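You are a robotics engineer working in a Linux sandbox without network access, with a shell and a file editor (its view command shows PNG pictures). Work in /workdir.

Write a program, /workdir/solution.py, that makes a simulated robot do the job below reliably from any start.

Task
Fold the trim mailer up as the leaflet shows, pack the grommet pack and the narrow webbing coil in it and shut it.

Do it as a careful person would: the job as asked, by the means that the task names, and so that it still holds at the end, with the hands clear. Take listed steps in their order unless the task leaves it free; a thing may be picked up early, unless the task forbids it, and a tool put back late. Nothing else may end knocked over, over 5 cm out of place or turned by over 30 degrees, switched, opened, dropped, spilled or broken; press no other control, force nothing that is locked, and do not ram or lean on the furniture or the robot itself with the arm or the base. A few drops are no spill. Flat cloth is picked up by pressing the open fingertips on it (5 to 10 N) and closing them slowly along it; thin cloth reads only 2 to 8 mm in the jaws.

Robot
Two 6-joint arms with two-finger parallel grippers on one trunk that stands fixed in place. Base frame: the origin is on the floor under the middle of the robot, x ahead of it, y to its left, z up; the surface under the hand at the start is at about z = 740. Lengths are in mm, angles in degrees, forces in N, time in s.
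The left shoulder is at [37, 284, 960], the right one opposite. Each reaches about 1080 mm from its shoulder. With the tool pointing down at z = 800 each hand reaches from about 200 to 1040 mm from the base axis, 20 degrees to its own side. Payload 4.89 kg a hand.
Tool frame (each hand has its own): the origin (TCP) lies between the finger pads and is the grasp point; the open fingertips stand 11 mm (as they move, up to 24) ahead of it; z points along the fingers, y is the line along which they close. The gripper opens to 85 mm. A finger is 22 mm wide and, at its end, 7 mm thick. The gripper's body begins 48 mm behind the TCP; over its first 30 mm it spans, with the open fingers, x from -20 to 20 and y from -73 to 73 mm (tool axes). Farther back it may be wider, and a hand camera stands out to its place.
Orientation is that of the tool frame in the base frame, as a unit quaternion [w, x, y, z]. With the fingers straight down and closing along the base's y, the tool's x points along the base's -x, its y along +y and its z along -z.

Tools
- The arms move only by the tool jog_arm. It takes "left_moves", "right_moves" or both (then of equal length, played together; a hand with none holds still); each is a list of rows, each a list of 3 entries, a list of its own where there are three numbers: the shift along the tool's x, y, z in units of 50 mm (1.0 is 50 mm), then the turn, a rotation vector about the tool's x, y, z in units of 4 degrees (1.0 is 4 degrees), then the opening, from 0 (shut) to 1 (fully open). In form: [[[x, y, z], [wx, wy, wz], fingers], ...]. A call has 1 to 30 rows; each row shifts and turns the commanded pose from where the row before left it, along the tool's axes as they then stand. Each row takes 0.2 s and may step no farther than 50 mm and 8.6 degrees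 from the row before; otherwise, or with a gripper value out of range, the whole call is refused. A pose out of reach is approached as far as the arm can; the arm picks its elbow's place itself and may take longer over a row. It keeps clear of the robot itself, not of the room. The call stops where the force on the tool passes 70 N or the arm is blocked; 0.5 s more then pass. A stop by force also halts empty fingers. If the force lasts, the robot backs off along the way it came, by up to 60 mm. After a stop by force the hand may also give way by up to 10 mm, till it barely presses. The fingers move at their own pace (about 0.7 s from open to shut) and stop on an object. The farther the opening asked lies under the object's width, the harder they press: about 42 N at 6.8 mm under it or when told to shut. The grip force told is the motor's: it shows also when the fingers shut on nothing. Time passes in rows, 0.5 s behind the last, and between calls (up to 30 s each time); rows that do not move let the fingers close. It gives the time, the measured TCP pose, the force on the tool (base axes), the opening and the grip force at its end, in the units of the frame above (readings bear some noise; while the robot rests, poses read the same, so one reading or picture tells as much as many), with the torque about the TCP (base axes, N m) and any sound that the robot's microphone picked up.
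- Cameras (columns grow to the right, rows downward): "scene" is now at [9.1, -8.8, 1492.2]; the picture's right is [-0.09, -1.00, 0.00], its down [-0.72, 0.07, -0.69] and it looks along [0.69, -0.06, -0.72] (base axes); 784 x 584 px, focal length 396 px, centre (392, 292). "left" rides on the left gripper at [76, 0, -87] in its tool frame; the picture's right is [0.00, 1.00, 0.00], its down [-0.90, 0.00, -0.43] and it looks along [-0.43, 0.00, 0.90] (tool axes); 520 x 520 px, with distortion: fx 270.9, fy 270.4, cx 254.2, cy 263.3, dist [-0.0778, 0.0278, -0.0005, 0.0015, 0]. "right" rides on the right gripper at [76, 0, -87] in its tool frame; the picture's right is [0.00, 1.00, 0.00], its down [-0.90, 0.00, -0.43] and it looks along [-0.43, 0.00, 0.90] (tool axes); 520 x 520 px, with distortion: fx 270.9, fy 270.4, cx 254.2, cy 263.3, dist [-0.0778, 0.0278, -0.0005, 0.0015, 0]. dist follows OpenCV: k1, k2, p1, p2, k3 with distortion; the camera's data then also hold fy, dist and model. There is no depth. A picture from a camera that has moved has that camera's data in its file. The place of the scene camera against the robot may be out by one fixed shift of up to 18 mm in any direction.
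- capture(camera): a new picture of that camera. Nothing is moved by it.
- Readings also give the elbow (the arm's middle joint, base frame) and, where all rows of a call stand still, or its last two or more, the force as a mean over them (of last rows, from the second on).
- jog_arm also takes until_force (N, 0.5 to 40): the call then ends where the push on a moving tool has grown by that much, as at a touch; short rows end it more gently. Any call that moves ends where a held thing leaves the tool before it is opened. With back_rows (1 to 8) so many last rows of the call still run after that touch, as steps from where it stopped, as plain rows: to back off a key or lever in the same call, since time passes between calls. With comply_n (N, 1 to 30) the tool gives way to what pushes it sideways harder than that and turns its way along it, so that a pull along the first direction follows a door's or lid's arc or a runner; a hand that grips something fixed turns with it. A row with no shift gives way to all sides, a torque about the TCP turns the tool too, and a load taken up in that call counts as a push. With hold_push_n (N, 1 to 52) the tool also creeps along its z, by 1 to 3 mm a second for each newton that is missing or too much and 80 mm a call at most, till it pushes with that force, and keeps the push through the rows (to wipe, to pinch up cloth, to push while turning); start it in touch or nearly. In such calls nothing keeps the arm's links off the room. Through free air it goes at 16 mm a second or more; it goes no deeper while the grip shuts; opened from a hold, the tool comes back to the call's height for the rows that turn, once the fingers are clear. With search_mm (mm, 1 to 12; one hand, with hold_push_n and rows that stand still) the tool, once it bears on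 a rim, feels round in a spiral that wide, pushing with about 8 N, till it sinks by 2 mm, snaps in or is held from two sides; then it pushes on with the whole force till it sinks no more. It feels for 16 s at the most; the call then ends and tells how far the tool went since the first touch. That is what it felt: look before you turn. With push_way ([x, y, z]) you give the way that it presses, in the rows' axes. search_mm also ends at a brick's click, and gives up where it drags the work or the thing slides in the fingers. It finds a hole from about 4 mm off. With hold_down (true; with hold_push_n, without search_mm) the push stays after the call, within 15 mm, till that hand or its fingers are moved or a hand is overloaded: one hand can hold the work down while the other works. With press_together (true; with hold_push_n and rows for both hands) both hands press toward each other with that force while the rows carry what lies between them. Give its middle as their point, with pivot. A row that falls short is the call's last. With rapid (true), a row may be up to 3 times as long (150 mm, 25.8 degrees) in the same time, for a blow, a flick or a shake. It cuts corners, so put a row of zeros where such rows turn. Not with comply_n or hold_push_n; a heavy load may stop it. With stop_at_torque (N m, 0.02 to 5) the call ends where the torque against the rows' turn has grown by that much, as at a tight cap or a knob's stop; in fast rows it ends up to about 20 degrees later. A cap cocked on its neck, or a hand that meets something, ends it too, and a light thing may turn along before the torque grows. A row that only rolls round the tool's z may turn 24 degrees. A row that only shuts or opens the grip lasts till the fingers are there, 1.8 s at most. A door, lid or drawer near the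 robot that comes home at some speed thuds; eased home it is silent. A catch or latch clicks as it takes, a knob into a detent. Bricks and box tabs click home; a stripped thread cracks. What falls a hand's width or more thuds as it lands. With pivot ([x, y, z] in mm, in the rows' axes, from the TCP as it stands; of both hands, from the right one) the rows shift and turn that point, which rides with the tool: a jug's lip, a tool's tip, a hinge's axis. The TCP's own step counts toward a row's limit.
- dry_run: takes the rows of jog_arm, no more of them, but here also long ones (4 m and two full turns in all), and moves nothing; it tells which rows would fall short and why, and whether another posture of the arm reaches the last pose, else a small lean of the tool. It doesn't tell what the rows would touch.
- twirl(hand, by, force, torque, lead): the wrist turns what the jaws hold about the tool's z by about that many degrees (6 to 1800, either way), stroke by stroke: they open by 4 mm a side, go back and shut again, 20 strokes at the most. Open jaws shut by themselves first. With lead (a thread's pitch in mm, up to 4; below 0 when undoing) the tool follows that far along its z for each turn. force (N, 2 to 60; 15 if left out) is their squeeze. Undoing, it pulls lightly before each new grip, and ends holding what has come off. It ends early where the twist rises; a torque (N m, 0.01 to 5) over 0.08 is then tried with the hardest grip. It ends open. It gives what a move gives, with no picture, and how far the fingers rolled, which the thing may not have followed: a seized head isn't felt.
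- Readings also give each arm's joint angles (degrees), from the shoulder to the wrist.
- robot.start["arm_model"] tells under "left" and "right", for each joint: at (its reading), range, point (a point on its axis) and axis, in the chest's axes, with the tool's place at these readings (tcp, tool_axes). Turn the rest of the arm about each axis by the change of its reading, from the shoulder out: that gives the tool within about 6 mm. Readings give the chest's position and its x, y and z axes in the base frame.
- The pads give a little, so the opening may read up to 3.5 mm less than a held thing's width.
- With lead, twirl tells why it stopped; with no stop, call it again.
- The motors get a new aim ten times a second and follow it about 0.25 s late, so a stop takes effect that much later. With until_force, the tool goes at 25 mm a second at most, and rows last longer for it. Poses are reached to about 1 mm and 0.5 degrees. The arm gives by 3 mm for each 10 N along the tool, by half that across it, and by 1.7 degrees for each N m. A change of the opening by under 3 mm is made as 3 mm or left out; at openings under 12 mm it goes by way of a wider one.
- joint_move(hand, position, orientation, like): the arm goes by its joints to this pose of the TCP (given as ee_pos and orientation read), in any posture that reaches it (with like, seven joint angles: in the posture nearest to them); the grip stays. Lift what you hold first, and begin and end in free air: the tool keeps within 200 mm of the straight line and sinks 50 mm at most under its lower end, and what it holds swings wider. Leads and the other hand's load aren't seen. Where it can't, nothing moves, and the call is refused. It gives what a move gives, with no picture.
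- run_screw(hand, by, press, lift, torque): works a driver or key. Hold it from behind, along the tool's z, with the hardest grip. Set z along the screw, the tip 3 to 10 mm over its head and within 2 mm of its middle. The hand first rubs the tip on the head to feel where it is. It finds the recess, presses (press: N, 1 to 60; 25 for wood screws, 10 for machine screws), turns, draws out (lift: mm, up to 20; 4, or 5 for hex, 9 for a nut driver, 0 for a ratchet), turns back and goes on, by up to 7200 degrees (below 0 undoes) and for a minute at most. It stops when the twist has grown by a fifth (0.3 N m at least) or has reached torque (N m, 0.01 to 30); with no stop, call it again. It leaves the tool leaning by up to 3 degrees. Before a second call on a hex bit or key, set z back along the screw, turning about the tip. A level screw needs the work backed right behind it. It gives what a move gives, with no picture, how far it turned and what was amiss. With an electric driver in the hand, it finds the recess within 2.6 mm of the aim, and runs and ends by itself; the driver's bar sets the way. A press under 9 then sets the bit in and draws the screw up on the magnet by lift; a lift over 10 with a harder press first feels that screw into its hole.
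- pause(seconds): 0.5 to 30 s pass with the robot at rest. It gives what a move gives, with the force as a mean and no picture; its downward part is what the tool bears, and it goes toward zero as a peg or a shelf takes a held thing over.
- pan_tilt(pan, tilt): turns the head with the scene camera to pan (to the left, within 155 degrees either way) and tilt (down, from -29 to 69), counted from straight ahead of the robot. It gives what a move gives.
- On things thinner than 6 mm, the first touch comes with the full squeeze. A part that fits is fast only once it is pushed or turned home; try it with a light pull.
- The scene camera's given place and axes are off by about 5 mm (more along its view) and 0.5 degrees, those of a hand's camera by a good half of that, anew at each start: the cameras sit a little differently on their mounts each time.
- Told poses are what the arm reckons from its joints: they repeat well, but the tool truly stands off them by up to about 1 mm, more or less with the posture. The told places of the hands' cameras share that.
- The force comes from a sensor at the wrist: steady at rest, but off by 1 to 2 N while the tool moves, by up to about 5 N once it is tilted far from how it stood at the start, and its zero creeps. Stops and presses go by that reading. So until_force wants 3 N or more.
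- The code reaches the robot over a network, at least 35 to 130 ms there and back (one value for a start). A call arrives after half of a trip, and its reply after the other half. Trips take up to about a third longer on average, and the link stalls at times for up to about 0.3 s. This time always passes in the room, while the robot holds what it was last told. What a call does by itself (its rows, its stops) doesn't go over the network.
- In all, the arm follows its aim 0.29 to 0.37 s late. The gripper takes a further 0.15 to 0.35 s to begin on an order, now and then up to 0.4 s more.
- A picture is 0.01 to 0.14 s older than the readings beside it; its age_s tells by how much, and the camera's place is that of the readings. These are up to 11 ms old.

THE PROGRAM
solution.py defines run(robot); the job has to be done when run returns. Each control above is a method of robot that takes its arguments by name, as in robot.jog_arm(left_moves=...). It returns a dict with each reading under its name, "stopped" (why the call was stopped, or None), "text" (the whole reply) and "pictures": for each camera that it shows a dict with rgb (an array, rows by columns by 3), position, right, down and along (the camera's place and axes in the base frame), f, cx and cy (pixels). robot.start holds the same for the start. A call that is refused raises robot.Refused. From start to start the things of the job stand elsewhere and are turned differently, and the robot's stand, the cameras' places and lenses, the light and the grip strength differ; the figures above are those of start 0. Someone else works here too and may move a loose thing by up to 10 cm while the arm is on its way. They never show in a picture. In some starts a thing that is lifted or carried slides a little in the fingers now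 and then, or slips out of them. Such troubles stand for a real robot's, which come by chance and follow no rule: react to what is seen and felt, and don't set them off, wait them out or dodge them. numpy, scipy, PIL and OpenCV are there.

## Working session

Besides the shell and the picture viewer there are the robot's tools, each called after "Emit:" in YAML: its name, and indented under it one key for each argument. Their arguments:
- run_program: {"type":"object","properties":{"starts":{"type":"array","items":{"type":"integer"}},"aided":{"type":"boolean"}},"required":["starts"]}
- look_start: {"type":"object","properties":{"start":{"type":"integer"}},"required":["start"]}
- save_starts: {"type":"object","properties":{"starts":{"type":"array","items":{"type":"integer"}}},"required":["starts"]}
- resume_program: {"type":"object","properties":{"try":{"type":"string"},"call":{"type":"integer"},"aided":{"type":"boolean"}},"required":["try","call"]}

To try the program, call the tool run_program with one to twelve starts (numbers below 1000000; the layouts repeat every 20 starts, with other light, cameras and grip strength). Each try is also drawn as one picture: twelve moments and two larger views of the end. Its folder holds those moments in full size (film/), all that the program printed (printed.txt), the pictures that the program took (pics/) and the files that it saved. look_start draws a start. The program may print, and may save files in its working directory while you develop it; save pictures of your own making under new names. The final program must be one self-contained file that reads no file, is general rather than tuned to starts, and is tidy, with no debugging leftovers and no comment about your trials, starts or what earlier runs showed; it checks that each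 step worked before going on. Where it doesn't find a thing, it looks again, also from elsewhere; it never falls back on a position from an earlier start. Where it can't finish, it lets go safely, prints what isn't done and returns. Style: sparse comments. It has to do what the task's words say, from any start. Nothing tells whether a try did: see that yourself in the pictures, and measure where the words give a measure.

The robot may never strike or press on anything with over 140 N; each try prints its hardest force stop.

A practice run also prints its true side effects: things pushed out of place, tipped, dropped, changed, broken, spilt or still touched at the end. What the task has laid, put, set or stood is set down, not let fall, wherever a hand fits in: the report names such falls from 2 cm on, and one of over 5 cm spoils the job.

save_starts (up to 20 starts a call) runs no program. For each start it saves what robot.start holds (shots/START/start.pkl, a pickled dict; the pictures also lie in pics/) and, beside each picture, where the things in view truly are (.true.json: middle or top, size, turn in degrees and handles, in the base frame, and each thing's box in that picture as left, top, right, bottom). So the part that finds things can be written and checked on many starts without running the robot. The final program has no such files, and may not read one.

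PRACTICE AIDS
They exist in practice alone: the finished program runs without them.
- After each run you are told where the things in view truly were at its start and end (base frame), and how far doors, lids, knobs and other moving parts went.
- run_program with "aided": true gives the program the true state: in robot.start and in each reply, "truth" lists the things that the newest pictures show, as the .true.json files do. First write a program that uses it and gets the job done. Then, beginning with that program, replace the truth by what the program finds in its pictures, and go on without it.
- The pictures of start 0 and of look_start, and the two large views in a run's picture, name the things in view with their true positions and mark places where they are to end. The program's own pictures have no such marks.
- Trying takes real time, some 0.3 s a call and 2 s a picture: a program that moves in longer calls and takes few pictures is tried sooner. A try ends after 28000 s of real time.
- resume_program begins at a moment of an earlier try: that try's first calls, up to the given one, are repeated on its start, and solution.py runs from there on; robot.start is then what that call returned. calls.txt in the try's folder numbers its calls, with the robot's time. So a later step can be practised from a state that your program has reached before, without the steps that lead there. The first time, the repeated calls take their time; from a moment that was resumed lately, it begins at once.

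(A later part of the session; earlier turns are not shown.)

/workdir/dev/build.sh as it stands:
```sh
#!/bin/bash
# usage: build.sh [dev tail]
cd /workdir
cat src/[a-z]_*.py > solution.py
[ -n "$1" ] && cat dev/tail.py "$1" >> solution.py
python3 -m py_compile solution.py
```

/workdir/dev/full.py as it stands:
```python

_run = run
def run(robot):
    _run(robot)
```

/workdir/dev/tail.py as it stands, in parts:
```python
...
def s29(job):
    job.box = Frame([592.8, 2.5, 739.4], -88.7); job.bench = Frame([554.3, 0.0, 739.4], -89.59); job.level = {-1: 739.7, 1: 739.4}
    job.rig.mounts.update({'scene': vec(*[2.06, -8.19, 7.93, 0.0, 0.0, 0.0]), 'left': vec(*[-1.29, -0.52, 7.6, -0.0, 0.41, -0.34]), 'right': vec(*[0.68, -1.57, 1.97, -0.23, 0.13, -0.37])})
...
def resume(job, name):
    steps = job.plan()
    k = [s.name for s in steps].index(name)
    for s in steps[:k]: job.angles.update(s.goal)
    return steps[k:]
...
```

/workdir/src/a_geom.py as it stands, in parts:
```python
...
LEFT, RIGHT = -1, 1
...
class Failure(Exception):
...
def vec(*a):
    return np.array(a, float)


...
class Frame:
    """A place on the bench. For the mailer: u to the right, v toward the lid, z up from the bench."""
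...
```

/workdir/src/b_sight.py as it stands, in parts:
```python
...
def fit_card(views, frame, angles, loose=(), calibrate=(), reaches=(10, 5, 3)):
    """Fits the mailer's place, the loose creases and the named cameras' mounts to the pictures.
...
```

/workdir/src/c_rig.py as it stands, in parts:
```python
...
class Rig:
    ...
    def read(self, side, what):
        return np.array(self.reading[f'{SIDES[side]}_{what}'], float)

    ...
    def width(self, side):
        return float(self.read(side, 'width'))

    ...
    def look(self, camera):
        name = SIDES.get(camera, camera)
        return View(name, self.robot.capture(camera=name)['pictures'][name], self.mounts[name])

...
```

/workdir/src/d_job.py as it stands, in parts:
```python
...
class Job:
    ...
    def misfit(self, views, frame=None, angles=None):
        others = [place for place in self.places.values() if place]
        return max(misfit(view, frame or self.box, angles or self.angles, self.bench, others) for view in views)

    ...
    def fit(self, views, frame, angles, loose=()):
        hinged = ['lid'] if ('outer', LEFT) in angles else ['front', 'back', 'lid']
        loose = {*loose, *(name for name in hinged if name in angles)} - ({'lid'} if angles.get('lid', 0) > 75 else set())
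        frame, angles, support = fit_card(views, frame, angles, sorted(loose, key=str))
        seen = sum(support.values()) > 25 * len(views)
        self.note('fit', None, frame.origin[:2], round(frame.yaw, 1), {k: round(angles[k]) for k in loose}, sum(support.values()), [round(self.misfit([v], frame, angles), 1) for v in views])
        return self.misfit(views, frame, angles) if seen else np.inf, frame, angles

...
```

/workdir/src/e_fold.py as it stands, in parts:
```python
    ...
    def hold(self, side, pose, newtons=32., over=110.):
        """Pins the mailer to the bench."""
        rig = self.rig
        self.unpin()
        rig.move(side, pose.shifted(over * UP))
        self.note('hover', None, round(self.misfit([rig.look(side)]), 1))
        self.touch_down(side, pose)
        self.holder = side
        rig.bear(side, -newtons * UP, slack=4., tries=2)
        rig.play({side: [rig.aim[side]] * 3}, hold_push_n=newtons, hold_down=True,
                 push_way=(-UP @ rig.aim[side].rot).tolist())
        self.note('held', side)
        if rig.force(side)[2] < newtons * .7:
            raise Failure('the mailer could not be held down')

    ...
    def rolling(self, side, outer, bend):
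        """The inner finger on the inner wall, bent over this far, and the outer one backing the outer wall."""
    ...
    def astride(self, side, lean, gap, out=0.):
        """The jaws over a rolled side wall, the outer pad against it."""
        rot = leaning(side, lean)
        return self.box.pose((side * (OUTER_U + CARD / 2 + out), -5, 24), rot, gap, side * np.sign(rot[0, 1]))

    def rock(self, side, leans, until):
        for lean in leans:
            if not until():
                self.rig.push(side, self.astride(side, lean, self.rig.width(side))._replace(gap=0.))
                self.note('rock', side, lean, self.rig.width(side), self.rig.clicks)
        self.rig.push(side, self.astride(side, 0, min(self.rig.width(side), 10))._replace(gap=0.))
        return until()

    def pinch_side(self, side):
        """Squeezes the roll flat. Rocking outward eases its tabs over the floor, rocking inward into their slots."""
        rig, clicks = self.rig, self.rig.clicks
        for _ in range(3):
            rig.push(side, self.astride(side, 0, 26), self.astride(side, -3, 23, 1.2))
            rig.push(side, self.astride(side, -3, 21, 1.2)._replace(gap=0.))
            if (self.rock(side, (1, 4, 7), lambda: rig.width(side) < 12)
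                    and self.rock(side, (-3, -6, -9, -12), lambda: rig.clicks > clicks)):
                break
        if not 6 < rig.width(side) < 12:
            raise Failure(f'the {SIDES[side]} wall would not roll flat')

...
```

View /workdir/z.png

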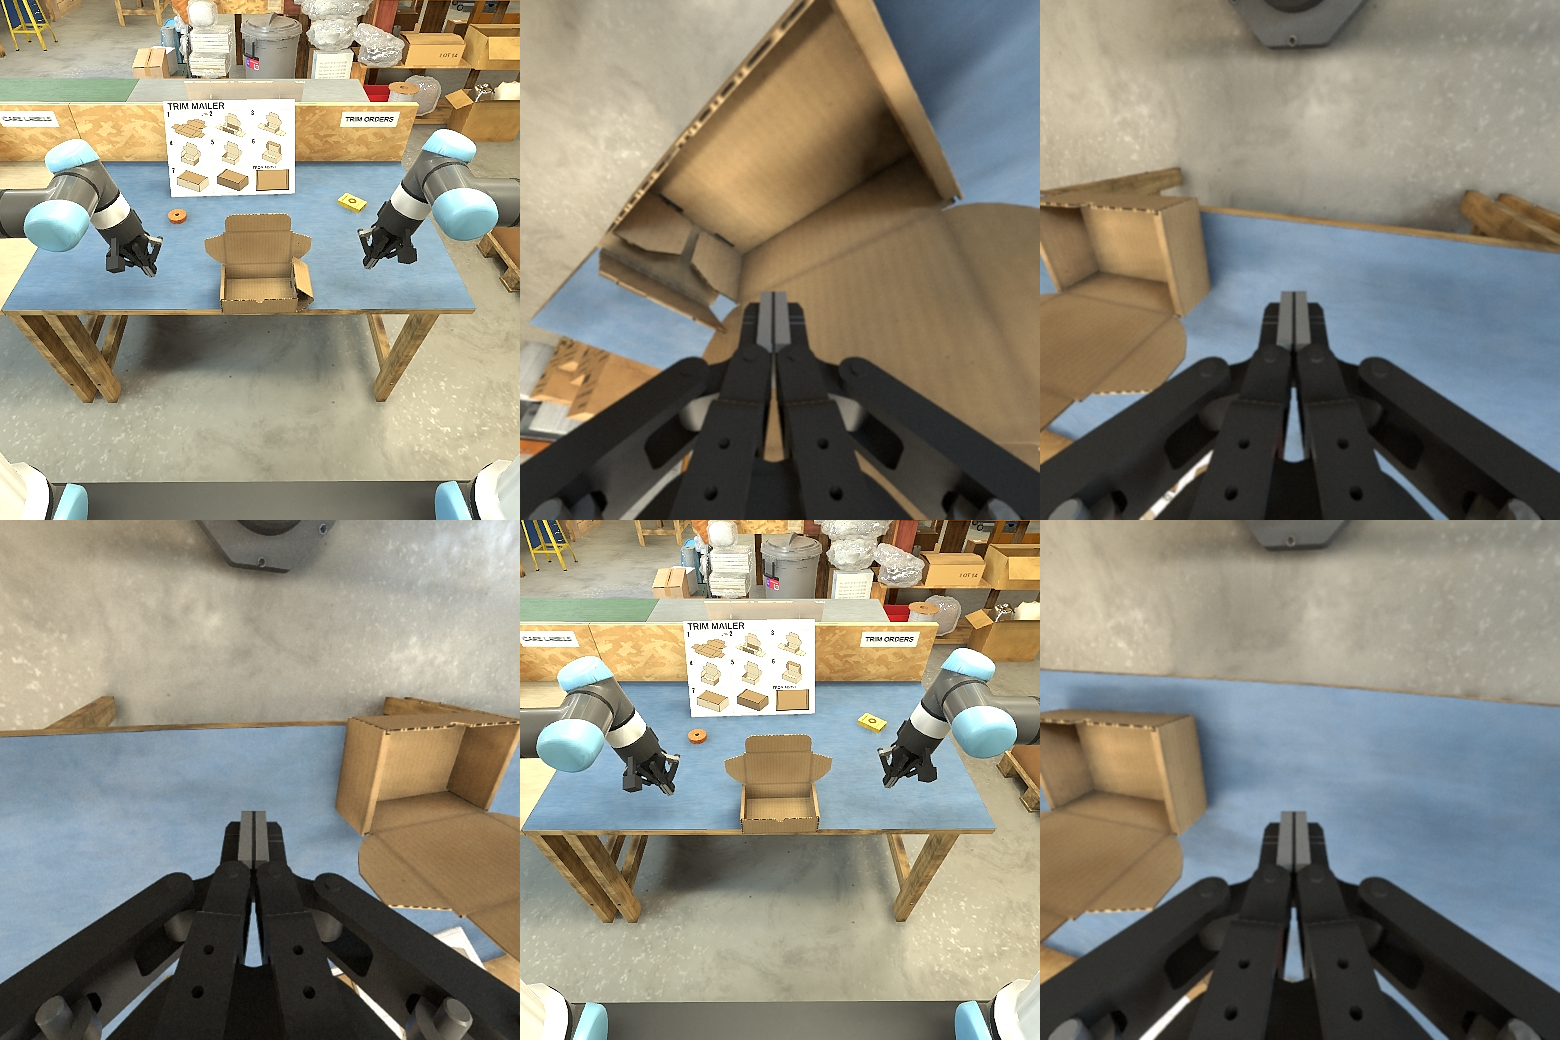

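```bash
cd /workdir && python3 - <<'E'
def sub(path, old, new, count=1):
    s = open(path).read()
    assert old in s, (path, old[:60])
    open(path, 'w').write(s.replace(old, new, count))
p='src/e_fold.py'
sub(p, '''        self.note('hover', None, round(self.misfit([rig.look(side)]), 1))
''', '''        if (change := self.misfit([rig.look(-side)])) > 25:
            raise Failure('the mailer is no longer where it was seen')
        self.note('hover', None, round(change, 1))
''')
sub(p, "self.astride(side, lean, self.rig.width(side))._replace", "self.astride(side, lean, self.rig.width(side), max(lean, 0) / 3)._replace")
sub(p, "(1, 4, 7), lambda", "(1, 4, 7, 10), lambda")
sub('src/d_job.py', '''        hinged = ['lid'] if ('outer', LEFT) in angles else ['front', 'back', 'lid']
        loose = {*loose, *(name for name in hinged if name in angles)} - ({'lid'} if angles.get('lid', 0) > 75 else set())
        frame, angles, support = fit_card(views, frame, angles, sorted(loose, key=str))
''', '''        hinged = ['front', 'back'] if 'front' in angles else ['back', 'lid']
        if ('outer', LEFT) in angles:
            hinged = ['lid'] if angles['lid'] < 75 else []
        loose = [name for name in angles if name in hinged or name in loose]
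        frame, angles, support = fit_card(views, frame, angles, loose)
''')
E
cat > dev/e1.py <<'E'

@guarded
def run(job, rig):
    s29(job); side = RIGHT; self = job; job.box = Frame([593.8, 1.6, 739.4], -88.7)
    steps = resume(job, 'roll the right wall'); job.angles.update(front=88, back=88); job.holder = LEFT
    rig.aim[side] = job.rolling(side, 90, 150); rig.zero[side] = rig.read(side, 'wrist_force') - job.box.axes @ vec(3, 2, 0)
    self.pinch_side(side)
E
dev/build.sh dev/e1.py
```

```text
(no output)
```

Emit:
resume_program:
  try: "045_start29"
  call: 197
  aided: true

```text
start 29: the program ran to its end; ended at 367 s after 10 calls; force stops 0; side effects: to box is still touched; to box right side is still touched; to box right inner is still touched; picture: runs/047_start29/film.png
truly, at the start (base frame, mm): trim mailer middle [756.0, 97.0, 741.0], turned 140.0 degrees; grommet pack middle [970.0, -309.0, 748.0], turned -40.0 degrees; trim mailer inside top [753.0, 94.0, 743.0], turned 140.0 degrees; narrow webbing coil middle [902.0, 260.0, 748.0], turned -57.0 degrees; trim mailer right front ear middle [723.0, 236.0, 741.0], turned to -0.0 degrees (shut 90.0, open 0.0); trim mailer right inner wall middle [614.0, 218.0, 741.0], turned to 0.0 degrees (shut 90.0, open 0.0); trim mailer right wall top middle [638.0, 198.0, 741.0], turned to 0.0 degrees (shut 90.0, open 0.0); trim mailer right outer wall middle [663.0, 177.0, 741.0], turned to -0.0 degrees (shut 90.0, open 0.0); trim mailer front wall middle [811.0, 162.0, 741.0], turned to 0.0 degrees (shut 90.0, open 0.0); trim mailer right back ear middle [614.0, 108.0, 741.0], turned to 0.0 degrees (shut 90.0, open 0.0); trim mailer left lid wing middle [724.0, -99.0,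 741.0], turned to 0.0 degrees (shut 90.0, open 0.0); trim mailer tuck flap middle [594.0, -93.0, 741.0], turned to -0.0 degrees (shut 90.0, open 0.0); trim mailer back wall middle [700.0, 32.0, 741.0], turned to -0.0 degrees (shut 90.0, open 0.0); trim mailer lid middle [646.0, -32.0, 741.0], turned to -0.0 degrees (shut 90.0, open 0.0); trim mailer left back ear middle [789.0, -41.0, 741.0], turned to 0.0 degrees (shut 90.0, open 0.0); trim mailer right lid wing middle [567.0, 35.0, 741.0], turned to 0.0 degrees (shut 90.0, open 0.0)
truly, at the end (base frame, mm): trim mailer middle [595.0, 1.0, 741.0], turned -88.0 degrees; grommet pack middle [970.0, -309.0, 748.0], turned -40.0 degrees; trim mailer inside top [599.0, 1.0, 743.0], turned -88.0 degrees; narrow webbing coil middle [902.0, 260.0, 748.0], turned -57.0 degrees; trim mailer right wall top middle [598.0, -89.0, 800.0], turned to 79.8 degrees (shut 90.0, open 0.0); trim mailer right inner wall middle [598.0, -86.0, 772.0], turned to 100.6 degrees (shut 90.0, open 0.0); trim mailer right outer wall middle [598.0, -92.0, 771.0], turned to 90.0 degrees (shut 90.0, open 0.0); trim mailer right front ear middle [566.0, -90.0, 770.0], turned to 89.6 degrees (shut 90.0, open 0.0); trim mailer right back ear middle [630.0, -88.0, 770.0], turned to 89.6 degrees (shut 90.0, open 0.0); trim mailer back wall middle [652.0, 3.0, 771.0], turned to 88.9 degrees (shut 90.0, open 0.0); trim mailer front wall middle [538.0, -1.0, 770.0], turned to 88.9 degrees (shut 90.0, open 0.0); trim mailer left inner wall middle [592.0, 87.0, 771.0], turned to 87.0 degrees (shut 90.0, open 0.0); trim mailer left outer wall middle [592.0, 94.0, 771.0], turned to 89.5 degrees (shut 90.0, open 0.0); trim mailer left wall top middle [592.0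, 91.0, 799.0], turned to 92.3 degrees (shut 90.0, open 0.0); trim mailer left front ear middle [560.0, 90.0, 770.0], turned to 89.5 degrees (shut 90.0, open 0.0); trim mailer right lid wing middle [656.0, -100.0, 855.0], turned to 1.2 degrees (shut 90.0, open 0.0)
truly, parts that move: trim mailer right front ear turns from 90 (shut) to 0 (open) degrees: -0 at the start, -0 to 90.6 on the way, 89.6 at the end; trim mailer right inner wall turns from 90 (shut) to 0 (open) degrees: 0 at the start, 0 to 100.6 on the way, 100.6 at the end; trim mailer right wall top turns from 90 (shut) to 0 (open) degrees: 0 at the start, 0 to 79.8 on the way, 79.8 at the end; trim mailer right outer wall turns from 90 (shut) to 0 (open) degrees: -0 at the start, -0 to 90.5 on the way, 90 at the end; trim mailer front wall turns from 90 (shut) to 0 (open) degrees: 0 at the start, 0 to 88.9 on the way, 88.9 at the end; trim mailer right back ear turns from 90 (shut) to 0 (open) degrees: 0 at the start, 0 to 90.5 on the way, 89.6 at the end; trim mailer left lid wing turns from 90 (shut) to 0 (open) degrees: 0 at the start, 0 to 0 on the way, 0 at the end; trim mailer tuck flap turns from 90 (shut) to 0 (open) degrees: -0 at the start, -0 to -0 on the way, -0 at the end
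resumed after stopped in row 2 (right hand): the held 
359.4 rock 1 14.8 0 | B=88 F=88 LBe=90 LFe=90 Li=87 Lo=90 Lt=92 RBe=90 RFe=90 Ro=90 | 595,0 y-88 | L(-2,-3,31) R(9,2,2) [88.2 -4.3 24.1]  
361.2 rock 4 10.4 0 | B=88 F=88 LBe=90 LFe=90 Li=87 Lo=90 Lt=92 RBe=90 RFe=90 Ro=90 | 595,1 y-88 | L(-2,-3,31) R(4,4,-1) [90.9 -4.  24.3]  
363.2 rock -3 9.9 0 | B=88 F=88 LBe=90 LFe=90 Li=87 Lo=90 Lt=92 RBe=90 RFe=90 Ro=90 | 595,1 y-88 | L(-2,-3,32) R(9,1,0) [91.2 -4.1 24. ]  
364.2 rock -6 11.7 0 | B=88 F=88 LBe=90 LFe=90 Li=87 Lo=90 Lt=92 RBe=90 RFe=90 Ro=90 | 595,1 y-88 | L(-2,-2,31) R(10,2,0) [91.9 -4.1 23.8]  
365.1 rock -9 13.3 2 | B=88 F=88 LBe=90 LFe=90 Li=87 Lo=90 Lt=92 RBe=90 RFe=90 Ro=90 | 595,1 y-88 | L(-2,-3,31) R(16,1,2) [93.  -4.1 23.7] ['heard: click, click']
```

```bash
cd /workdir && dev/build.sh dev/full.py
```

```text
(no output)
```

Emit:
run_program:
  starts: [117,119,108]
  aided: true

```text
start 117: the program ran to its end; ended at 557 s after 329 calls; force stops 0; side effects: none; picture: runs/048_start117/film.png
truly, at the start (base frame, mm): trim mailer middle [768.0, 76.0, 741.0], turned 153.0 degrees; grommet pack middle [940.0, -302.0, 748.0], turned 87.0 degrees; trim mailer inside top [766.0, 72.0, 743.0], turned 153.0 degrees; narrow webbing coil middle [829.0, 324.0, 748.0], turned -113.0 degrees; trim mailer tuck flap middle [656.0, -147.0, 741.0], turned to -0.0 degrees (shut 90.0, open 0.0); trim mailer left lid wing middle [783.0, -123.0, 741.0], turned to 0.0 degrees (shut 90.0, open 0.0); trim mailer right inner wall middle [602.0, 160.0, 741.0], turned to 0.0 degrees (shut 90.0, open 0.0); trim mailer lid middle [692.0, -76.0, 741.0], turned to -0.0 degrees (shut 90.0, open 0.0); trim mailer right wall top middle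 [630.0, 145.0, 741.0], turned to 0.0 degrees (shut 90.0, open 0.0); trim mailer right front ear middle [704.0, 202.0, 741.0], turned to -0.0 degrees (shut 90.0, open 0.0); trim mailer right outer wall middle [659.0, 131.0, 741.0], turned to -0.0 degrees (shut 90.0, open 0.0); trim mailer left back ear middle [833.0, -51.0, 741.0], turned to 0.0 degrees (shut 90.0, open 0.0); trim mailer right lid wing middle [599.0, -30.0, 741.0], turned to 0.0 degrees (shut 90.0, open 0.0); trim mailer right back ear middle [628.0, 52.0, 741.0], turned to 0.0 degrees (shut 90.0, open 0.0); trim mailer back wall middle [729.0, -1.0, 741.0], turned to -0.0 degrees (shut 90.0, open 0.0); trim mailer front wall middle [807.0, 152.0, 741.0], turned to 0.0 degrees (shut 90.0, open 0.0)
truly, at the end (base frame, mm): trim mailer middle [658.0, 6.0, 741.0], turned -88.0 degrees; trim mailer right wall top middle [662.0, -84.0, 799.0], turned to 91.8 degrees (shut 90.0, open 0.0); trim mailer left wall top middle [655.0, 96.0, 799.0], turned to 91.4 degrees (shut 90.0, open 0.0); trim mailer right outer wall middle [662.0, -88.0, 771.0], turned to 89.5 degrees (shut 90.0, open 0.0); trim mailer left outer wall middle [655.0, 99.0, 771.0], turned to 89.5 degrees (shut 90.0, open 0.0); trim mailer right lid wing middle [661.0, -77.0, 778.0], turned to 88.9 degrees (shut 90.0, open 0.0); trim mailer left lid wing middle [654.0, 88.0, 778.0], turned to 88.9 degrees (shut 90.0, open 0.0); trim mailer right inner wall middle [662.0, -81.0, 771.0], turned to 87.5 degrees (shut 90.0, open 0.0); trim mailer left inner wall middle [655.0, 92.0, 771.0], turned to 87.9 degrees (shut 90.0, open 0.0); trim mailer lid middle [659.0, 6.0, 799.0], turned to 89.0 degrees (shut 90.0, open 0.0); trim mailer tuck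 flap middle [604.0, 3.0, 774.0], turned to 90.6 degrees (shut 90.0, open 0.0); trim mailer front wall middle [601.0, 3.0, 770.0], turned to 89.2 degrees (shut 90.0, open 0.0); trim mailer back wall middle [714.0, 8.0, 771.0], turned to 91.1 degrees (shut 90.0, open 0.0)
truly, parts that move: trim mailer tuck flap turns from 90 (shut) to 0 (open) degrees: -0 at the start, -0.5 to 119.3 on the way, 90.6 at the end; trim mailer left lid wing turns from 90 (shut) to 0 (open) degrees: 0 at the start, 0 to 153.2 on the way, 88.9 at the end; trim mailer right inner wall turns from 90 (shut) to 0 (open) degrees: 0 at the start, 0 to 109.1 on the way, 87.5 at the end; trim mailer lid turns from 90 (shut) to 0 (open) degrees: -0 at the start, -4.2 to 89 on the way, 89 at the end; trim mailer right wall top turns from 90 (shut) to 0 (open) degrees: 0 at the start, 0 to 99.3 on the way, 91.8 at the end; trim mailer right front ear turns from 90 (shut) to 0 (open) degrees: -0 at the start, -10.3 to 158.1 on the way, 89.5 at the end; trim mailer right outer wall turns from 90 (shut) to 0 (open) degrees: -0 at the start, -0 to 90.5 on the way, 89.5 at the end; trim mailer left back ear turns from 90 (shut) to 0 (open) degrees: 0 at the start, -0.9 to 156.8 on the way, 89.5 at the end
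'wing', -1) 0.81 | LBe=90 Li=87 Llidwg=87 Lo=90 Lt=92 RBe=90 Ri=88 Ro=90 Rt=92 | 653,6 y-88 | L(0,0,0) R(0,0,0)   
480.8 DONE fold the left wing | LBe=90 Li=87 Llidwg=87 Lo=90 Lt=92 RBe=90 Ri=88 Ro=90 Rt=92 | 653,6 y-88 | L(0,0,0) R(0,0,0)   
487.4 tuck taken 2.9 | B=90 F=89 LBe=90 Li=87 Llidwg=87 Lo=90 Lt=92 lid=-2 Ro=90 Rt=92 | 655,5 y-87 | L(-0,-1,-0) R(-0,0,-0) [-24.9  63.2 183.8]  
496.5 wing | B=90 F=90 LBe=90 Llidwg=87 Lt=92 lid=-2 RBe=90 Ri=88 Rlidwg=155 Ro=90 Rt=92 | 655,6 y-87 | L(-2,0,-0) R(0,-2,-1) [ 50.9  35.2 126.9]  
506.3 fit [656.4   6.1] -86.6 {'lid': 2} 365 [0.0, 1.1] | LBe=90 Li=87 Llidwg=87 Lo=90 Lt=92 RBe=90 Ri=88 Rlidwg=88 Ro=90 Rt=92 | 657,5 y-87 | L(0,0,0) R(0,0,0)   
506.3 relief ('wing', 1) 0.81 | LBe=90 Li=87 Llidwg=87 Lo=90 Lt=92 RBe=90 Ri=88 Rlidwg=88 Ro=90 Rt=92 | 657,5 y-87 | L(0,0,0) R(0,0,0)   
506.3 DONE fold the right wing | LBe=90 Li=87 Llidwg=87 Lo=90 Lt=92 RBe=90 Ri=88 Rlidwg=88 Ro=90 Rt=92 | 657,5 y-87 | L(0,0,0) R(0,0,0)   
509.1 hover 0.0 | B=90 F=90 Llidwg=87 Lo=90 Lt=92 RBe=90 Ri=88 Rlidwg=88 Ro=90 Rt=92 | 657,5 y-87 | L(-0,-0,0) R(0,0,0)   
515.2 held | B=90 F=90 Li=87 Llidwg=87 Lt=92 RBe=90 Ri=88 Rlidwg=88 Ro=90 Rt=92 | 657,5 y-87 | L(-0,-1,0) R(1,-1,15) [97.  8. 48.]  
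520.9 tuck taken 3.2 | B=90 F=90 LBe=90 Llidwg=87 Lt=92 lid=-2 RBe=90 Ri=88 Rlidwg=88 Ro=90 Rt=92 | 657,5 y-87 | L(0,-1,2) R(1,-1,15) [-25.2  62.3 185.1]  
528.1 tuck bent | B=88 F=90 LBe=90 Llidwg=87 Lt=92 lid=-4 RBe=90 Ri=88 Rlidwg=88 Ro=90 Rt=92 tuck=71 | 658,6 y-87 | L(-3,-1,1) R(-0,-1,15) [-25.3  57.2 175.4]  
543.2 steered 40.0 | B=89 F=90 Li=88 Llidwg=88 Lt=92 lid=71 RBe=90 Ri=88 Rlidwg=89 Ro=90 Rt=92 tuck=119 | 658,6 y-88 | L(-2,-4,2) R(-0,1,15) [  0.8 -21.4  76.6]  
544.9 freed | B=91 F=89 Li=88 Llidwg=88 Lt=91 lid=74 RBe=90 Ri=88 Rlidwg=89 Ro=90 Rt=92 tuck=101 | 658,6 y-88 | L(-1,1,2) R(0,0,16) [  1.1 -31.6  74.2]  
549.6 down 4 | B=91 F=89 Li=88 Llidwg=89 Lt=91 lid=89 RBe=90 Ri=88 Rlidwg=89 Ro=90 Rt=92 tuck=91 | 658,6 y-88 | L(-1,-0,2) R(-0,0,15) [  0.7 -33.5  67.3]  
556.7 fit [657.6   6.3] -87.1 {} 276 [0.0, 1.7] | LBe=90 Li=88 Llidwg=89 Lo=90 Lt=91 lid=89 RBe=90 Ri=88 Rlidwg=89 Ro=90 Rt=92 tuck=91 | 658,6 y-88 | L(-0,0,0) R(0,0,0)   
556.7 lid [1.7, 1.7, 3.8, 9.9] | LBe=90 Li=88 Llidwg=89 Lo=90 Lt=91 lid=89 RBe=90 Ri=88 Rlidwg=89 Ro=90 Rt=92 tuck=91 | 658,6 y-88 | L(-0,0,0) R(0,0,0)   
556.7 DONE shut the lid | LBe=90 Li=88 Llidwg=89 Lo=90 Lt=91 lid=89 RBe=90 Ri=88 Rlidwg=89 Ro=90 Rt=92 tuck=91 | 658,6 y-88 | L(-0,0,0) R(0,0,0)

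start 119: the program ran to its end; ended at 557 s after 347 calls; force stops 0; side effects: none; picture: runs/048_start119/film.png
truly, at the start (base frame, mm): trim mailer middle [763.0, -52.0, 741.0], turned 34.0 degrees; grommet pack middle [852.0, -241.0, 748.0], turned 45.0 degrees; trim mailer inside top [761.0, -49.0, 743.0], turned 34.0 degrees; narrow webbing coil middle [667.0, 276.0, 748.0], turned 125.0 degrees; trim mailer left inner wall middle [609.0, -156.0, 741.0], turned to 0.0 degrees (shut 90.0, open 0.0); trim mailer tuck flap middle [624.0, 155.0, 741.0], turned to -0.0 degrees (shut 90.0, open 0.0); trim mailer left wall top middle [635.0, -138.0, 741.0], turned to 0.0 degrees (shut 90.0, open 0.0); trim mailer left front ear middle [715.0, -186.0, 741.0], turned to -0.0 degrees (shut 90.0, open 0.0); trim mailer left outer wall middle [662.0, -120.0, 741.0], turned to -0.0 degrees (shut 90.0, open 0.0); trim mailer left lid wing middle [583.0, 32.0, 741.0], turned to 0.0 degrees (shut 90.0, open 0.0); trim mailer lid middle [669.0, 89.0, 741.0], turned to -0.0 degrees (shut 90.0, open 0.0); trim mailer left back ear middle [621.0, -46.0, 741.0], turned to 0.0 degrees (shut 90.0, open 0.0); trim mailer right lid wing middle [754.0, 147.0, 741.0], turned to 0.0 degrees (shut 90.0, open 0.0); trim mailer back wall middle [716.0, 19.0, 741.0], turned to -0.0 degrees (shut 90.0, open 0.0); trim mailer front wall middle [811.0, -123.0, 741.0], turned to 0.0 degrees (shut 90.0, open 0.0); trim mailer right back ear middle [812.0, 82.0, 741.0], turned to 0.0 degrees (shut 90.0, open 0.0)
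truly, at the end (base frame, mm): trim mailer middle [656.0, -11.0, 741.0], turned -93.0 degrees; trim mailer left wall top middle [660.0, 79.0, 799.0], turned to 92.0 degrees (shut 90.0, open 0.0); trim mailer right wall top middle [652.0, -101.0, 799.0], turned to 92.2 degrees (shut 90.0, open 0.0); trim mailer left outer wall middle [660.0, 82.0, 771.0], turned to 89.5 degrees (shut 90.0, open 0.0); trim mailer right outer wall middle [652.0, -105.0, 771.0], turned to 89.5 degrees (shut 90.0, open 0.0); trim mailer left lid wing middle [659.0, 71.0, 778.0], turned to 88.8 degrees (shut 90.0, open 0.0); trim mailer right lid wing middle [652.0, -93.0, 778.0], turned to 89.9 degrees (shut 90.0, open 0.0); trim mailer left inner wall middle [660.0, 75.0, 771.0], turned to 87.3 degrees (shut 90.0, open 0.0); trim mailer right inner wall middle [652.0, -97.0, 771.0], turned to 87.1 degrees (shut 90.0, open 0.0); trim mailer lid middle [656.0, -11.0, 800.0], turned to 88.7 degrees (shut 90.0, open 0.0); trim mailer tuck flap middle [602.0, -9.0, 774.0], turned to 90.8 degrees (shut 90.0, open 0.0); trim mailer front wall middle [599.0, -9.0, 770.0], turned to 89.2 degrees (shut 90.0, open 0.0); trim mailer back wall middle [712.0, -14.0, 771.0], turned to 91.1 degrees (shut 90.0, open 0.0)
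truly, parts that move: trim mailer left inner wall turns from 90 (shut) to 0 (open) degrees: 0 at the start, -0.8 to 113.2 on the way, 87.3 at the end; trim mailer tuck flap turns from 90 (shut) to 0 (open) degrees: -0 at the start, -0.8 to 118 on the way, 90.8 at the end; trim mailer left wall top turns from 90 (shut) to 0 (open) degrees: 0 at the start, -2.7 to 93.6 on the way, 92 at the end; trim mailer left front ear turns from 90 (shut) to 0 (open) degrees: -0 at the start, -11.2 to 157.4 on the way, 89.5 at the end; trim mailer left outer wall turns from 90 (shut) to 0 (open) degrees: -0 at the start, -1.6 to 90.5 on the way, 89.5 at the end; trim mailer left lid wing turns from 90 (shut) to 0 (open) degrees: 0 at the start, 0 to 152.2 on the way, 88.8 at the end; trim mailer lid turns from 90 (shut) to 0 (open) degrees: -0 at the start, -3.6 to 88.7 on the way, 88.7 at the end; trim mailer left back ear turns from 90 (shut) to 0 (open) degrees: 0 at the start, -0.9 to 159.2 on the way, 89.5 at the end
Ri=87 Rlidwg=90 Ro=90 Rt=92 | 653,-7 y-91 | L(-0,-0,-1) R(0,0,0)   
502.4 held | B=90 F=90 Li=87 Llidwg=86 Lt=92 RBe=90 Ri=87 Rlidwg=90 Ro=90 Rt=92 | 653,-7 y-91 | L(0,0,-1) R(2,-3,11) [97.3  7.7 48.2]  
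Trying to shut the lid: the mailer could not be held down.
507.5 fit [654.2 -11.6] -91.5 {} 309 [50.7, 53.2] | LBe=90 Li=87 Llidwg=86 Lo=90 Lt=92 RBe=90 Ri=87 Rlidwg=90 Ro=90 Rt=92 | 653,-12 y-91 | L(0,0,0) R(0,0,0)   
507.5 fit [654.  -11.5] -91.5 {'lid': 2, 'tuck': -8} 407 [0.0, 0.3] | LBe=90 Li=87 Llidwg=86 Lo=90 Lt=92 RBe=90 Ri=87 Rlidwg=90 Ro=90 Rt=92 | 653,-12 y-91 | L(0,0,0) R(0,0,0)   
507.5 fit [654.  -11.5] -91.5 {'lid': 2, 'tuck': -8} 408 [0.0, 0.3] | LBe=90 Li=87 Llidwg=86 Lo=90 Lt=92 RBe=90 Ri=87 Rlidwg=90 Ro=90 Rt=92 | 653,-12 y-91 | L(0,0,0) R(0,0,0)   
507.5 fit [654.  -11.5] -91.5 {'lid': 2, 'tuck': -8} 409 [0.0, 0.3] | LBe=90 Li=87 Llidwg=86 Lo=90 Lt=92 RBe=90 Ri=87 Rlidwg=90 Ro=90 Rt=92 | 653,-12 y-91 | L(0,0,0) R(0,0,0)   
511.2 hover 0.0 | B=90 F=90 Li=87 Llidwg=86 Lt=92 RBe=90 Ri=87 Rlidwg=90 Ro=90 Rt=92 | 653,-12 y-91 | L(-0,0,1) R(0,0,0)   
516.7 held | B=90 F=90 Li=87 Llidwg=86 Lt=92 RBe=90 Ri=87 Rlidwg=90 Ro=90 Rt=92 | 654,-12 y-91 | L(0,0,1) R(0,-2,13) [97.1  8.5 48.2]  
522.2 tuck taken 2.9 | B=90 F=90 LBe=90 Llidwg=86 Lt=92 lid=-2 RBe=90 Ri=87 Rlidwg=90 Ro=90 Rt=92 | 654,-12 y-91 | L(0,-1,0) R(0,-1,11) [-24.9  62.5 184.4]  
529.2 tuck bent | B=88 F=90 LBe=90 Llidwg=86 Lt=92 lid=-4 RBe=90 Ri=87 Rlidwg=90 Ro=90 Rt=92 tuck=70 | 656,-11 y-92 | L(-2,-3,2) R(-1,4,12) [-25.2  56.8 175.6]  
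543.8 steered 40.1 | B=89 F=90 Li=87 Llidwg=88 Lt=92 lid=70 RBe=90 Ri=87 Rlidwg=90 Ro=90 Rt=92 tuck=118 | 656,-11 y-93 | L(-3,-4,2) R(-0,2,12) [ -0.1 -21.1  76.6]  
545.5 freed | B=91 F=90 Li=87 Llidwg=88 Lt=92 lid=75 RBe=90 Ri=87 Rlidwg=90 Ro=90 Rt=92 tuck=101 | 656,-11 y-93 | L(-1,0,2) R(0,1,12) [ -0.1 -32.1  75. ]  
550.0 down 4 | B=91 F=89 Li=87 Llidwg=89 Lt=92 lid=89 RBe=90 Ri=87 Rlidwg=90 Ro=90 Rt=92 tuck=91 | 656,-11 y-93 | L(-0,-1,2) R(0,2,12) [ -0.3 -33.7  67.5]  
556.8 fit [656.2 -11. ] -92.6 {} 327 [0.2, 0.4] | LBe=90 Li=87 Llidwg=89 Lo=90 Lt=92 lid=89 RBe=90 Ri=87 Rlidwg=90 Ro=90 Rt=92 tuck=91 | 656,-11 y-93 | L(1,-0,-0) R(0,0,0)   
556.8 lid [0.4, 0.4, 5.8, 15.6] | LBe=90 Li=87 Llidwg=89 Lo=90 Lt=92 lid=89 RBe=90 Ri=87 Rlidwg=90 Ro=90 Rt=92 tuck=91 | 656,-11 y-93 | L(1,-0,-0) R(0,0,0)   
556.8 DONE shut the lid | LBe=90 Li=87 Llidwg=89 Lo=90 Lt=92 lid=89 RBe=90 Ri=87 Rlidwg=90 Ro=90 Rt=92 tuck=91 | 656,-11 y-93 | L(1,-0,-0) R(0,0,0)

start 108: the program ran to its end; ended at 534 s after 307 calls; force stops 0; side effects: none; picture: runs/048_start108/film.png
truly, at the start (base frame, mm): trim mailer middle [717.0, -42.0, 741.0], turned -105.0 degrees; grommet pack middle [783.0, -232.0, 748.0], turned -83.0 degrees; trim mailer inside top [720.0, -43.0, 743.0], turned -105.0 degrees; narrow webbing coil middle [910.0, 322.0, 748.0], turned 166.0 degrees; trim mailer right inner wall middle [668.0, -222.0, 741.0], turned to 0.0 degrees (shut 90.0, open 0.0); trim mailer right wall top middle [677.0, -191.0, 741.0], turned to 0.0 degrees (shut 90.0, open 0.0); trim mailer right outer wall middle [685.0, -160.0, 741.0], turned to -0.0 degrees (shut 90.0, open 0.0); trim mailer right back ear middle [768.0, -174.0, 741.0], turned to 0.0 degrees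 (shut 90.0, open 0.0); trim mailer right front ear middle [606.0, -131.0, 741.0], turned to -0.0 degrees (shut 90.0, open 0.0); trim mailer right lid wing middle [855.0, -185.0, 741.0], turned to 0.0 degrees (shut 90.0, open 0.0); trim mailer back wall middle [799.0, -64.0, 741.0], turned to -0.0 degrees (shut 90.0, open 0.0); trim mailer left front ear middle [665.0, 91.0, 741.0], turned to -0.0 degrees (shut 90.0, open 0.0); trim mailer left inner wall middle [765.0, 139.0, 741.0], turned to 0.0 degrees (shut 90.0, open 0.0); trim mailer front wall middle [634.0, -20.0, 741.0], turned to 0.0 degrees (shut 90.0, open 0.0); trim mailer left wall top middle [756.0, 108.0, 741.0], turned to 0.0 degrees (shut 90.0, open 0.0); trim mailer left outer wall middle [748.0, 77.0, 741.0], turned to -0.0 degrees (shut 90.0, open 0.0)
truly, at the end (base frame, mm): trim mailer middle [656.0, 2.0, 741.0], turned -89.0 degrees; trim mailer right wall top middle [658.0, -88.0, 799.0], turned to 91.8 degrees (shut 90.0, open 0.0); trim mailer left wall top middle [654.0, 92.0, 799.0], turned to 91.5 degrees (shut 90.0, open 0.0); trim mailer right outer wall middle [659.0, -92.0, 771.0], turned to 89.5 degrees (shut 90.0, open 0.0); trim mailer left outer wall middle [654.0, 95.0, 771.0], turned to 89.5 degrees (shut 90.0, open 0.0); trim mailer right lid wing middle [658.0, -81.0, 778.0], turned to 88.8 degrees (shut 90.0, open 0.0); trim mailer left lid wing middle [654.0, 84.0, 778.0], turned to 88.9 degrees (shut 90.0, open 0.0); trim mailer right inner wall middle [658.0, -85.0, 771.0], turned to 87.5 degrees (shut 90.0, open 0.0); trim mailer left inner wall middle [654.0, 88.0, 771.0], turned to 87.8 degrees (shut 90.0, open 0.0); trim mailer lid middle [657.0, 2.0, 800.0],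 turned to 88.8 degrees (shut 90.0, open 0.0); trim mailer tuck flap middle [602.0, 0.0, 774.0], turned to 90.8 degrees (shut 90.0, open 0.0); trim mailer front wall middle [599.0, 0.0, 770.0], turned to 89.2 degrees (shut 90.0, open 0.0); trim mailer back wall middle [712.0, 3.0, 771.0], turned to 91.1 degrees (shut 90.0, open 0.0)
truly, parts that move: trim mailer right inner wall turns from 90 (shut) to 0 (open) degrees: 0 at the start, 0 to 109.4 on the way, 87.5 at the end; trim mailer right wall top turns from 90 (shut) to 0 (open) degrees: 0 at the start, 0 to 99.3 on the way, 91.8 at the end; trim mailer right outer wall turns from 90 (shut) to 0 (open) degrees: -0 at the start, -0 to 90.6 on the way, 89.5 at the end; trim mailer right back ear turns from 90 (shut) to 0 (open) degrees: 0 at the start, -12.7 to 155 on the way, 89.5 at the end; trim mailer right front ear turns from 90 (shut) to 0 (open) degrees: -0 at the start, -13.5 to 157 on the way, 89.5 at the end; trim mailer right lid wing turns from 90 (shut) to 0 (open) degrees: 0 at the start, 0 to 152.9 on the way, 88.8 at the end; trim mailer back wall turns from 90 (shut) to 0 (open) degrees: -0 at the start, -0 to 141.4 on the way, 91.1 at the end; trim mailer left front ear turns from 90 (shut) to 0 (open) degrees: -0 at the start, -13.5 to 159.8 on the way, 89.5 at the end
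1) 0.91 | LBe=90 Li=87 Llidwg=87 Lo=90 Lt=92 RBe=90 Ri=88 Ro=90 Rt=92 | 651,1 y-88 | L(-0,1,-0) R(0,0,0)   
457.2 DONE fold the left wing | LBe=90 Li=87 Llidwg=87 Lo=90 Lt=92 RBe=90 Ri=88 Ro=90 Rt=92 | 651,1 y-88 | L(-0,1,-0) R(0,0,0)   
463.9 tuck taken 2.7 | B=90 F=89 LBe=90 Li=87 Llidwg=87 Lo=90 Lt=92 lid=-2 Ro=90 Rt=92 | 651,1 y-88 t1 | L(0,-1,0) R(0,0,0) [-23.9  63.3 183.7]  
473.0 wing | B=90 F=90 LBe=90 Llidwg=87 Lt=92 lid=-2 RBe=90 Ri=88 Rlidwg=153 Ro=90 Rt=92 | 653,2 y-88 | L(-1,1,0) R(2,-3,0) [ 50.4  34.1 126.8]  
482.8 fit [654.9   1.8] -88.0 {'lid': 2} 395 [0.2, 0.4] | LBe=90 Li=87 Llidwg=87 Lo=90 Lt=92 RBe=90 Ri=88 Rlidwg=87 Ro=90 Rt=92 | 655,1 y-88 | L(0,0,0) R(-1,-1,0)   
482.8 relief ('wing', 1) 0.83 | LBe=90 Li=87 Llidwg=87 Lo=90 Lt=92 RBe=90 Ri=88 Rlidwg=87 Ro=90 Rt=92 | 655,1 y-88 | L(0,0,0) R(-1,-1,0)   
482.8 DONE fold the right wing | LBe=90 Li=87 Llidwg=87 Lo=90 Lt=92 RBe=90 Ri=88 Rlidwg=87 Ro=90 Rt=92 | 655,1 y-88 | L(0,0,0) R(-1,-1,0)   
486.0 hover 0.3 | B=90 F=90 Llidwg=87 Lo=90 Lt=92 RBe=90 Ri=88 Rlidwg=87 Ro=90 Rt=92 | 655,1 y-88 | L(-1,0,-0) R(0,0,0)   
492.1 held | B=90 F=90 Li=87 Llidwg=87 Lt=92 RBe=90 Ri=88 Rlidwg=87 Ro=90 Rt=92 | 655,1 y-88 | L(-0,-1,0) R(1,-4,15) [97.   8.2 48.7]  
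497.6 tuck taken 2.7 | B=90 F=90 LBe=90 Llidwg=87 Lt=92 lid=-2 RBe=90 Ri=88 Rlidwg=87 Ro=90 Rt=92 | 655,1 y-88 | L(-0,-0,-0) R(2,-2,16) [-24.6  61.9 184.5]  
504.7 tuck bent | B=88 F=90 LBe=90 Llidwg=87 Lt=92 lid=-4 RBe=90 Ri=88 Rlidwg=87 Ro=90 Rt=92 tuck=71 | 656,2 y-88 | L(0,-4,1) R(0,1,17) [-25.   56.5 175.7]  
519.7 steered 40.3 | B=90 F=90 Li=88 Llidwg=88 Lt=92 lid=68 RBe=90 Ri=88 Rlidwg=88 Ro=90 Rt=92 tuck=121 | 656,2 y-89 | L(-1,-4,3) R(1,-1,18) [  0.8 -21.   77.4]  
521.5 freed | B=91 F=89 Li=88 Llidwg=88 Lt=92 lid=74 RBe=90 Ri=88 Rlidwg=89 Ro=90 Rt=92 tuck=102 | 656,2 y-89 | L(-0,2,2) R(1,-1,18) [  0.8 -31.3  75.5]  
526.2 down 4 | B=91 F=89 Li=88 Llidwg=89 Lt=92 lid=89 RBe=90 Ri=88 Rlidwg=89 Ro=90 Rt=92 tuck=91 | 656,2 y-89 | L(-1,0,3) R(1,-1,18) [  1.  -33.2  67.9]  
533.3 fit [655.9   2.3] -88.4 {} 317 [0.0, 0.1] | LBe=90 Li=88 Llidwg=89 Lo=90 Lt=92 lid=89 RBe=90 Ri=88 Rlidwg=89 Ro=90 Rt=92 tuck=91 | 656,2 y-89 | L(0,-0,0) R(0,0,0)   
533.3 lid [0.1, 0.1, 2.1, 8.0] | LBe=90 Li=88 Llidwg=89 Lo=90 Lt=92 lid=89 RBe=90 Ri=88 Rlidwg=89 Ro=90 Rt=92 tuck=91 | 656,2 y-89 | L(0,-0,0) R(0,0,0)   
533.3 DONE shut the lid | LBe=90 Li=88 Llidwg=89 Lo=90 Lt=92 lid=89 RBe=90 Ri=88 Rlidwg=89 Ro=90 Rt=92 tuck=91 | 656,2 y-89 | L(0,-0,0) R(0,0,0)
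```

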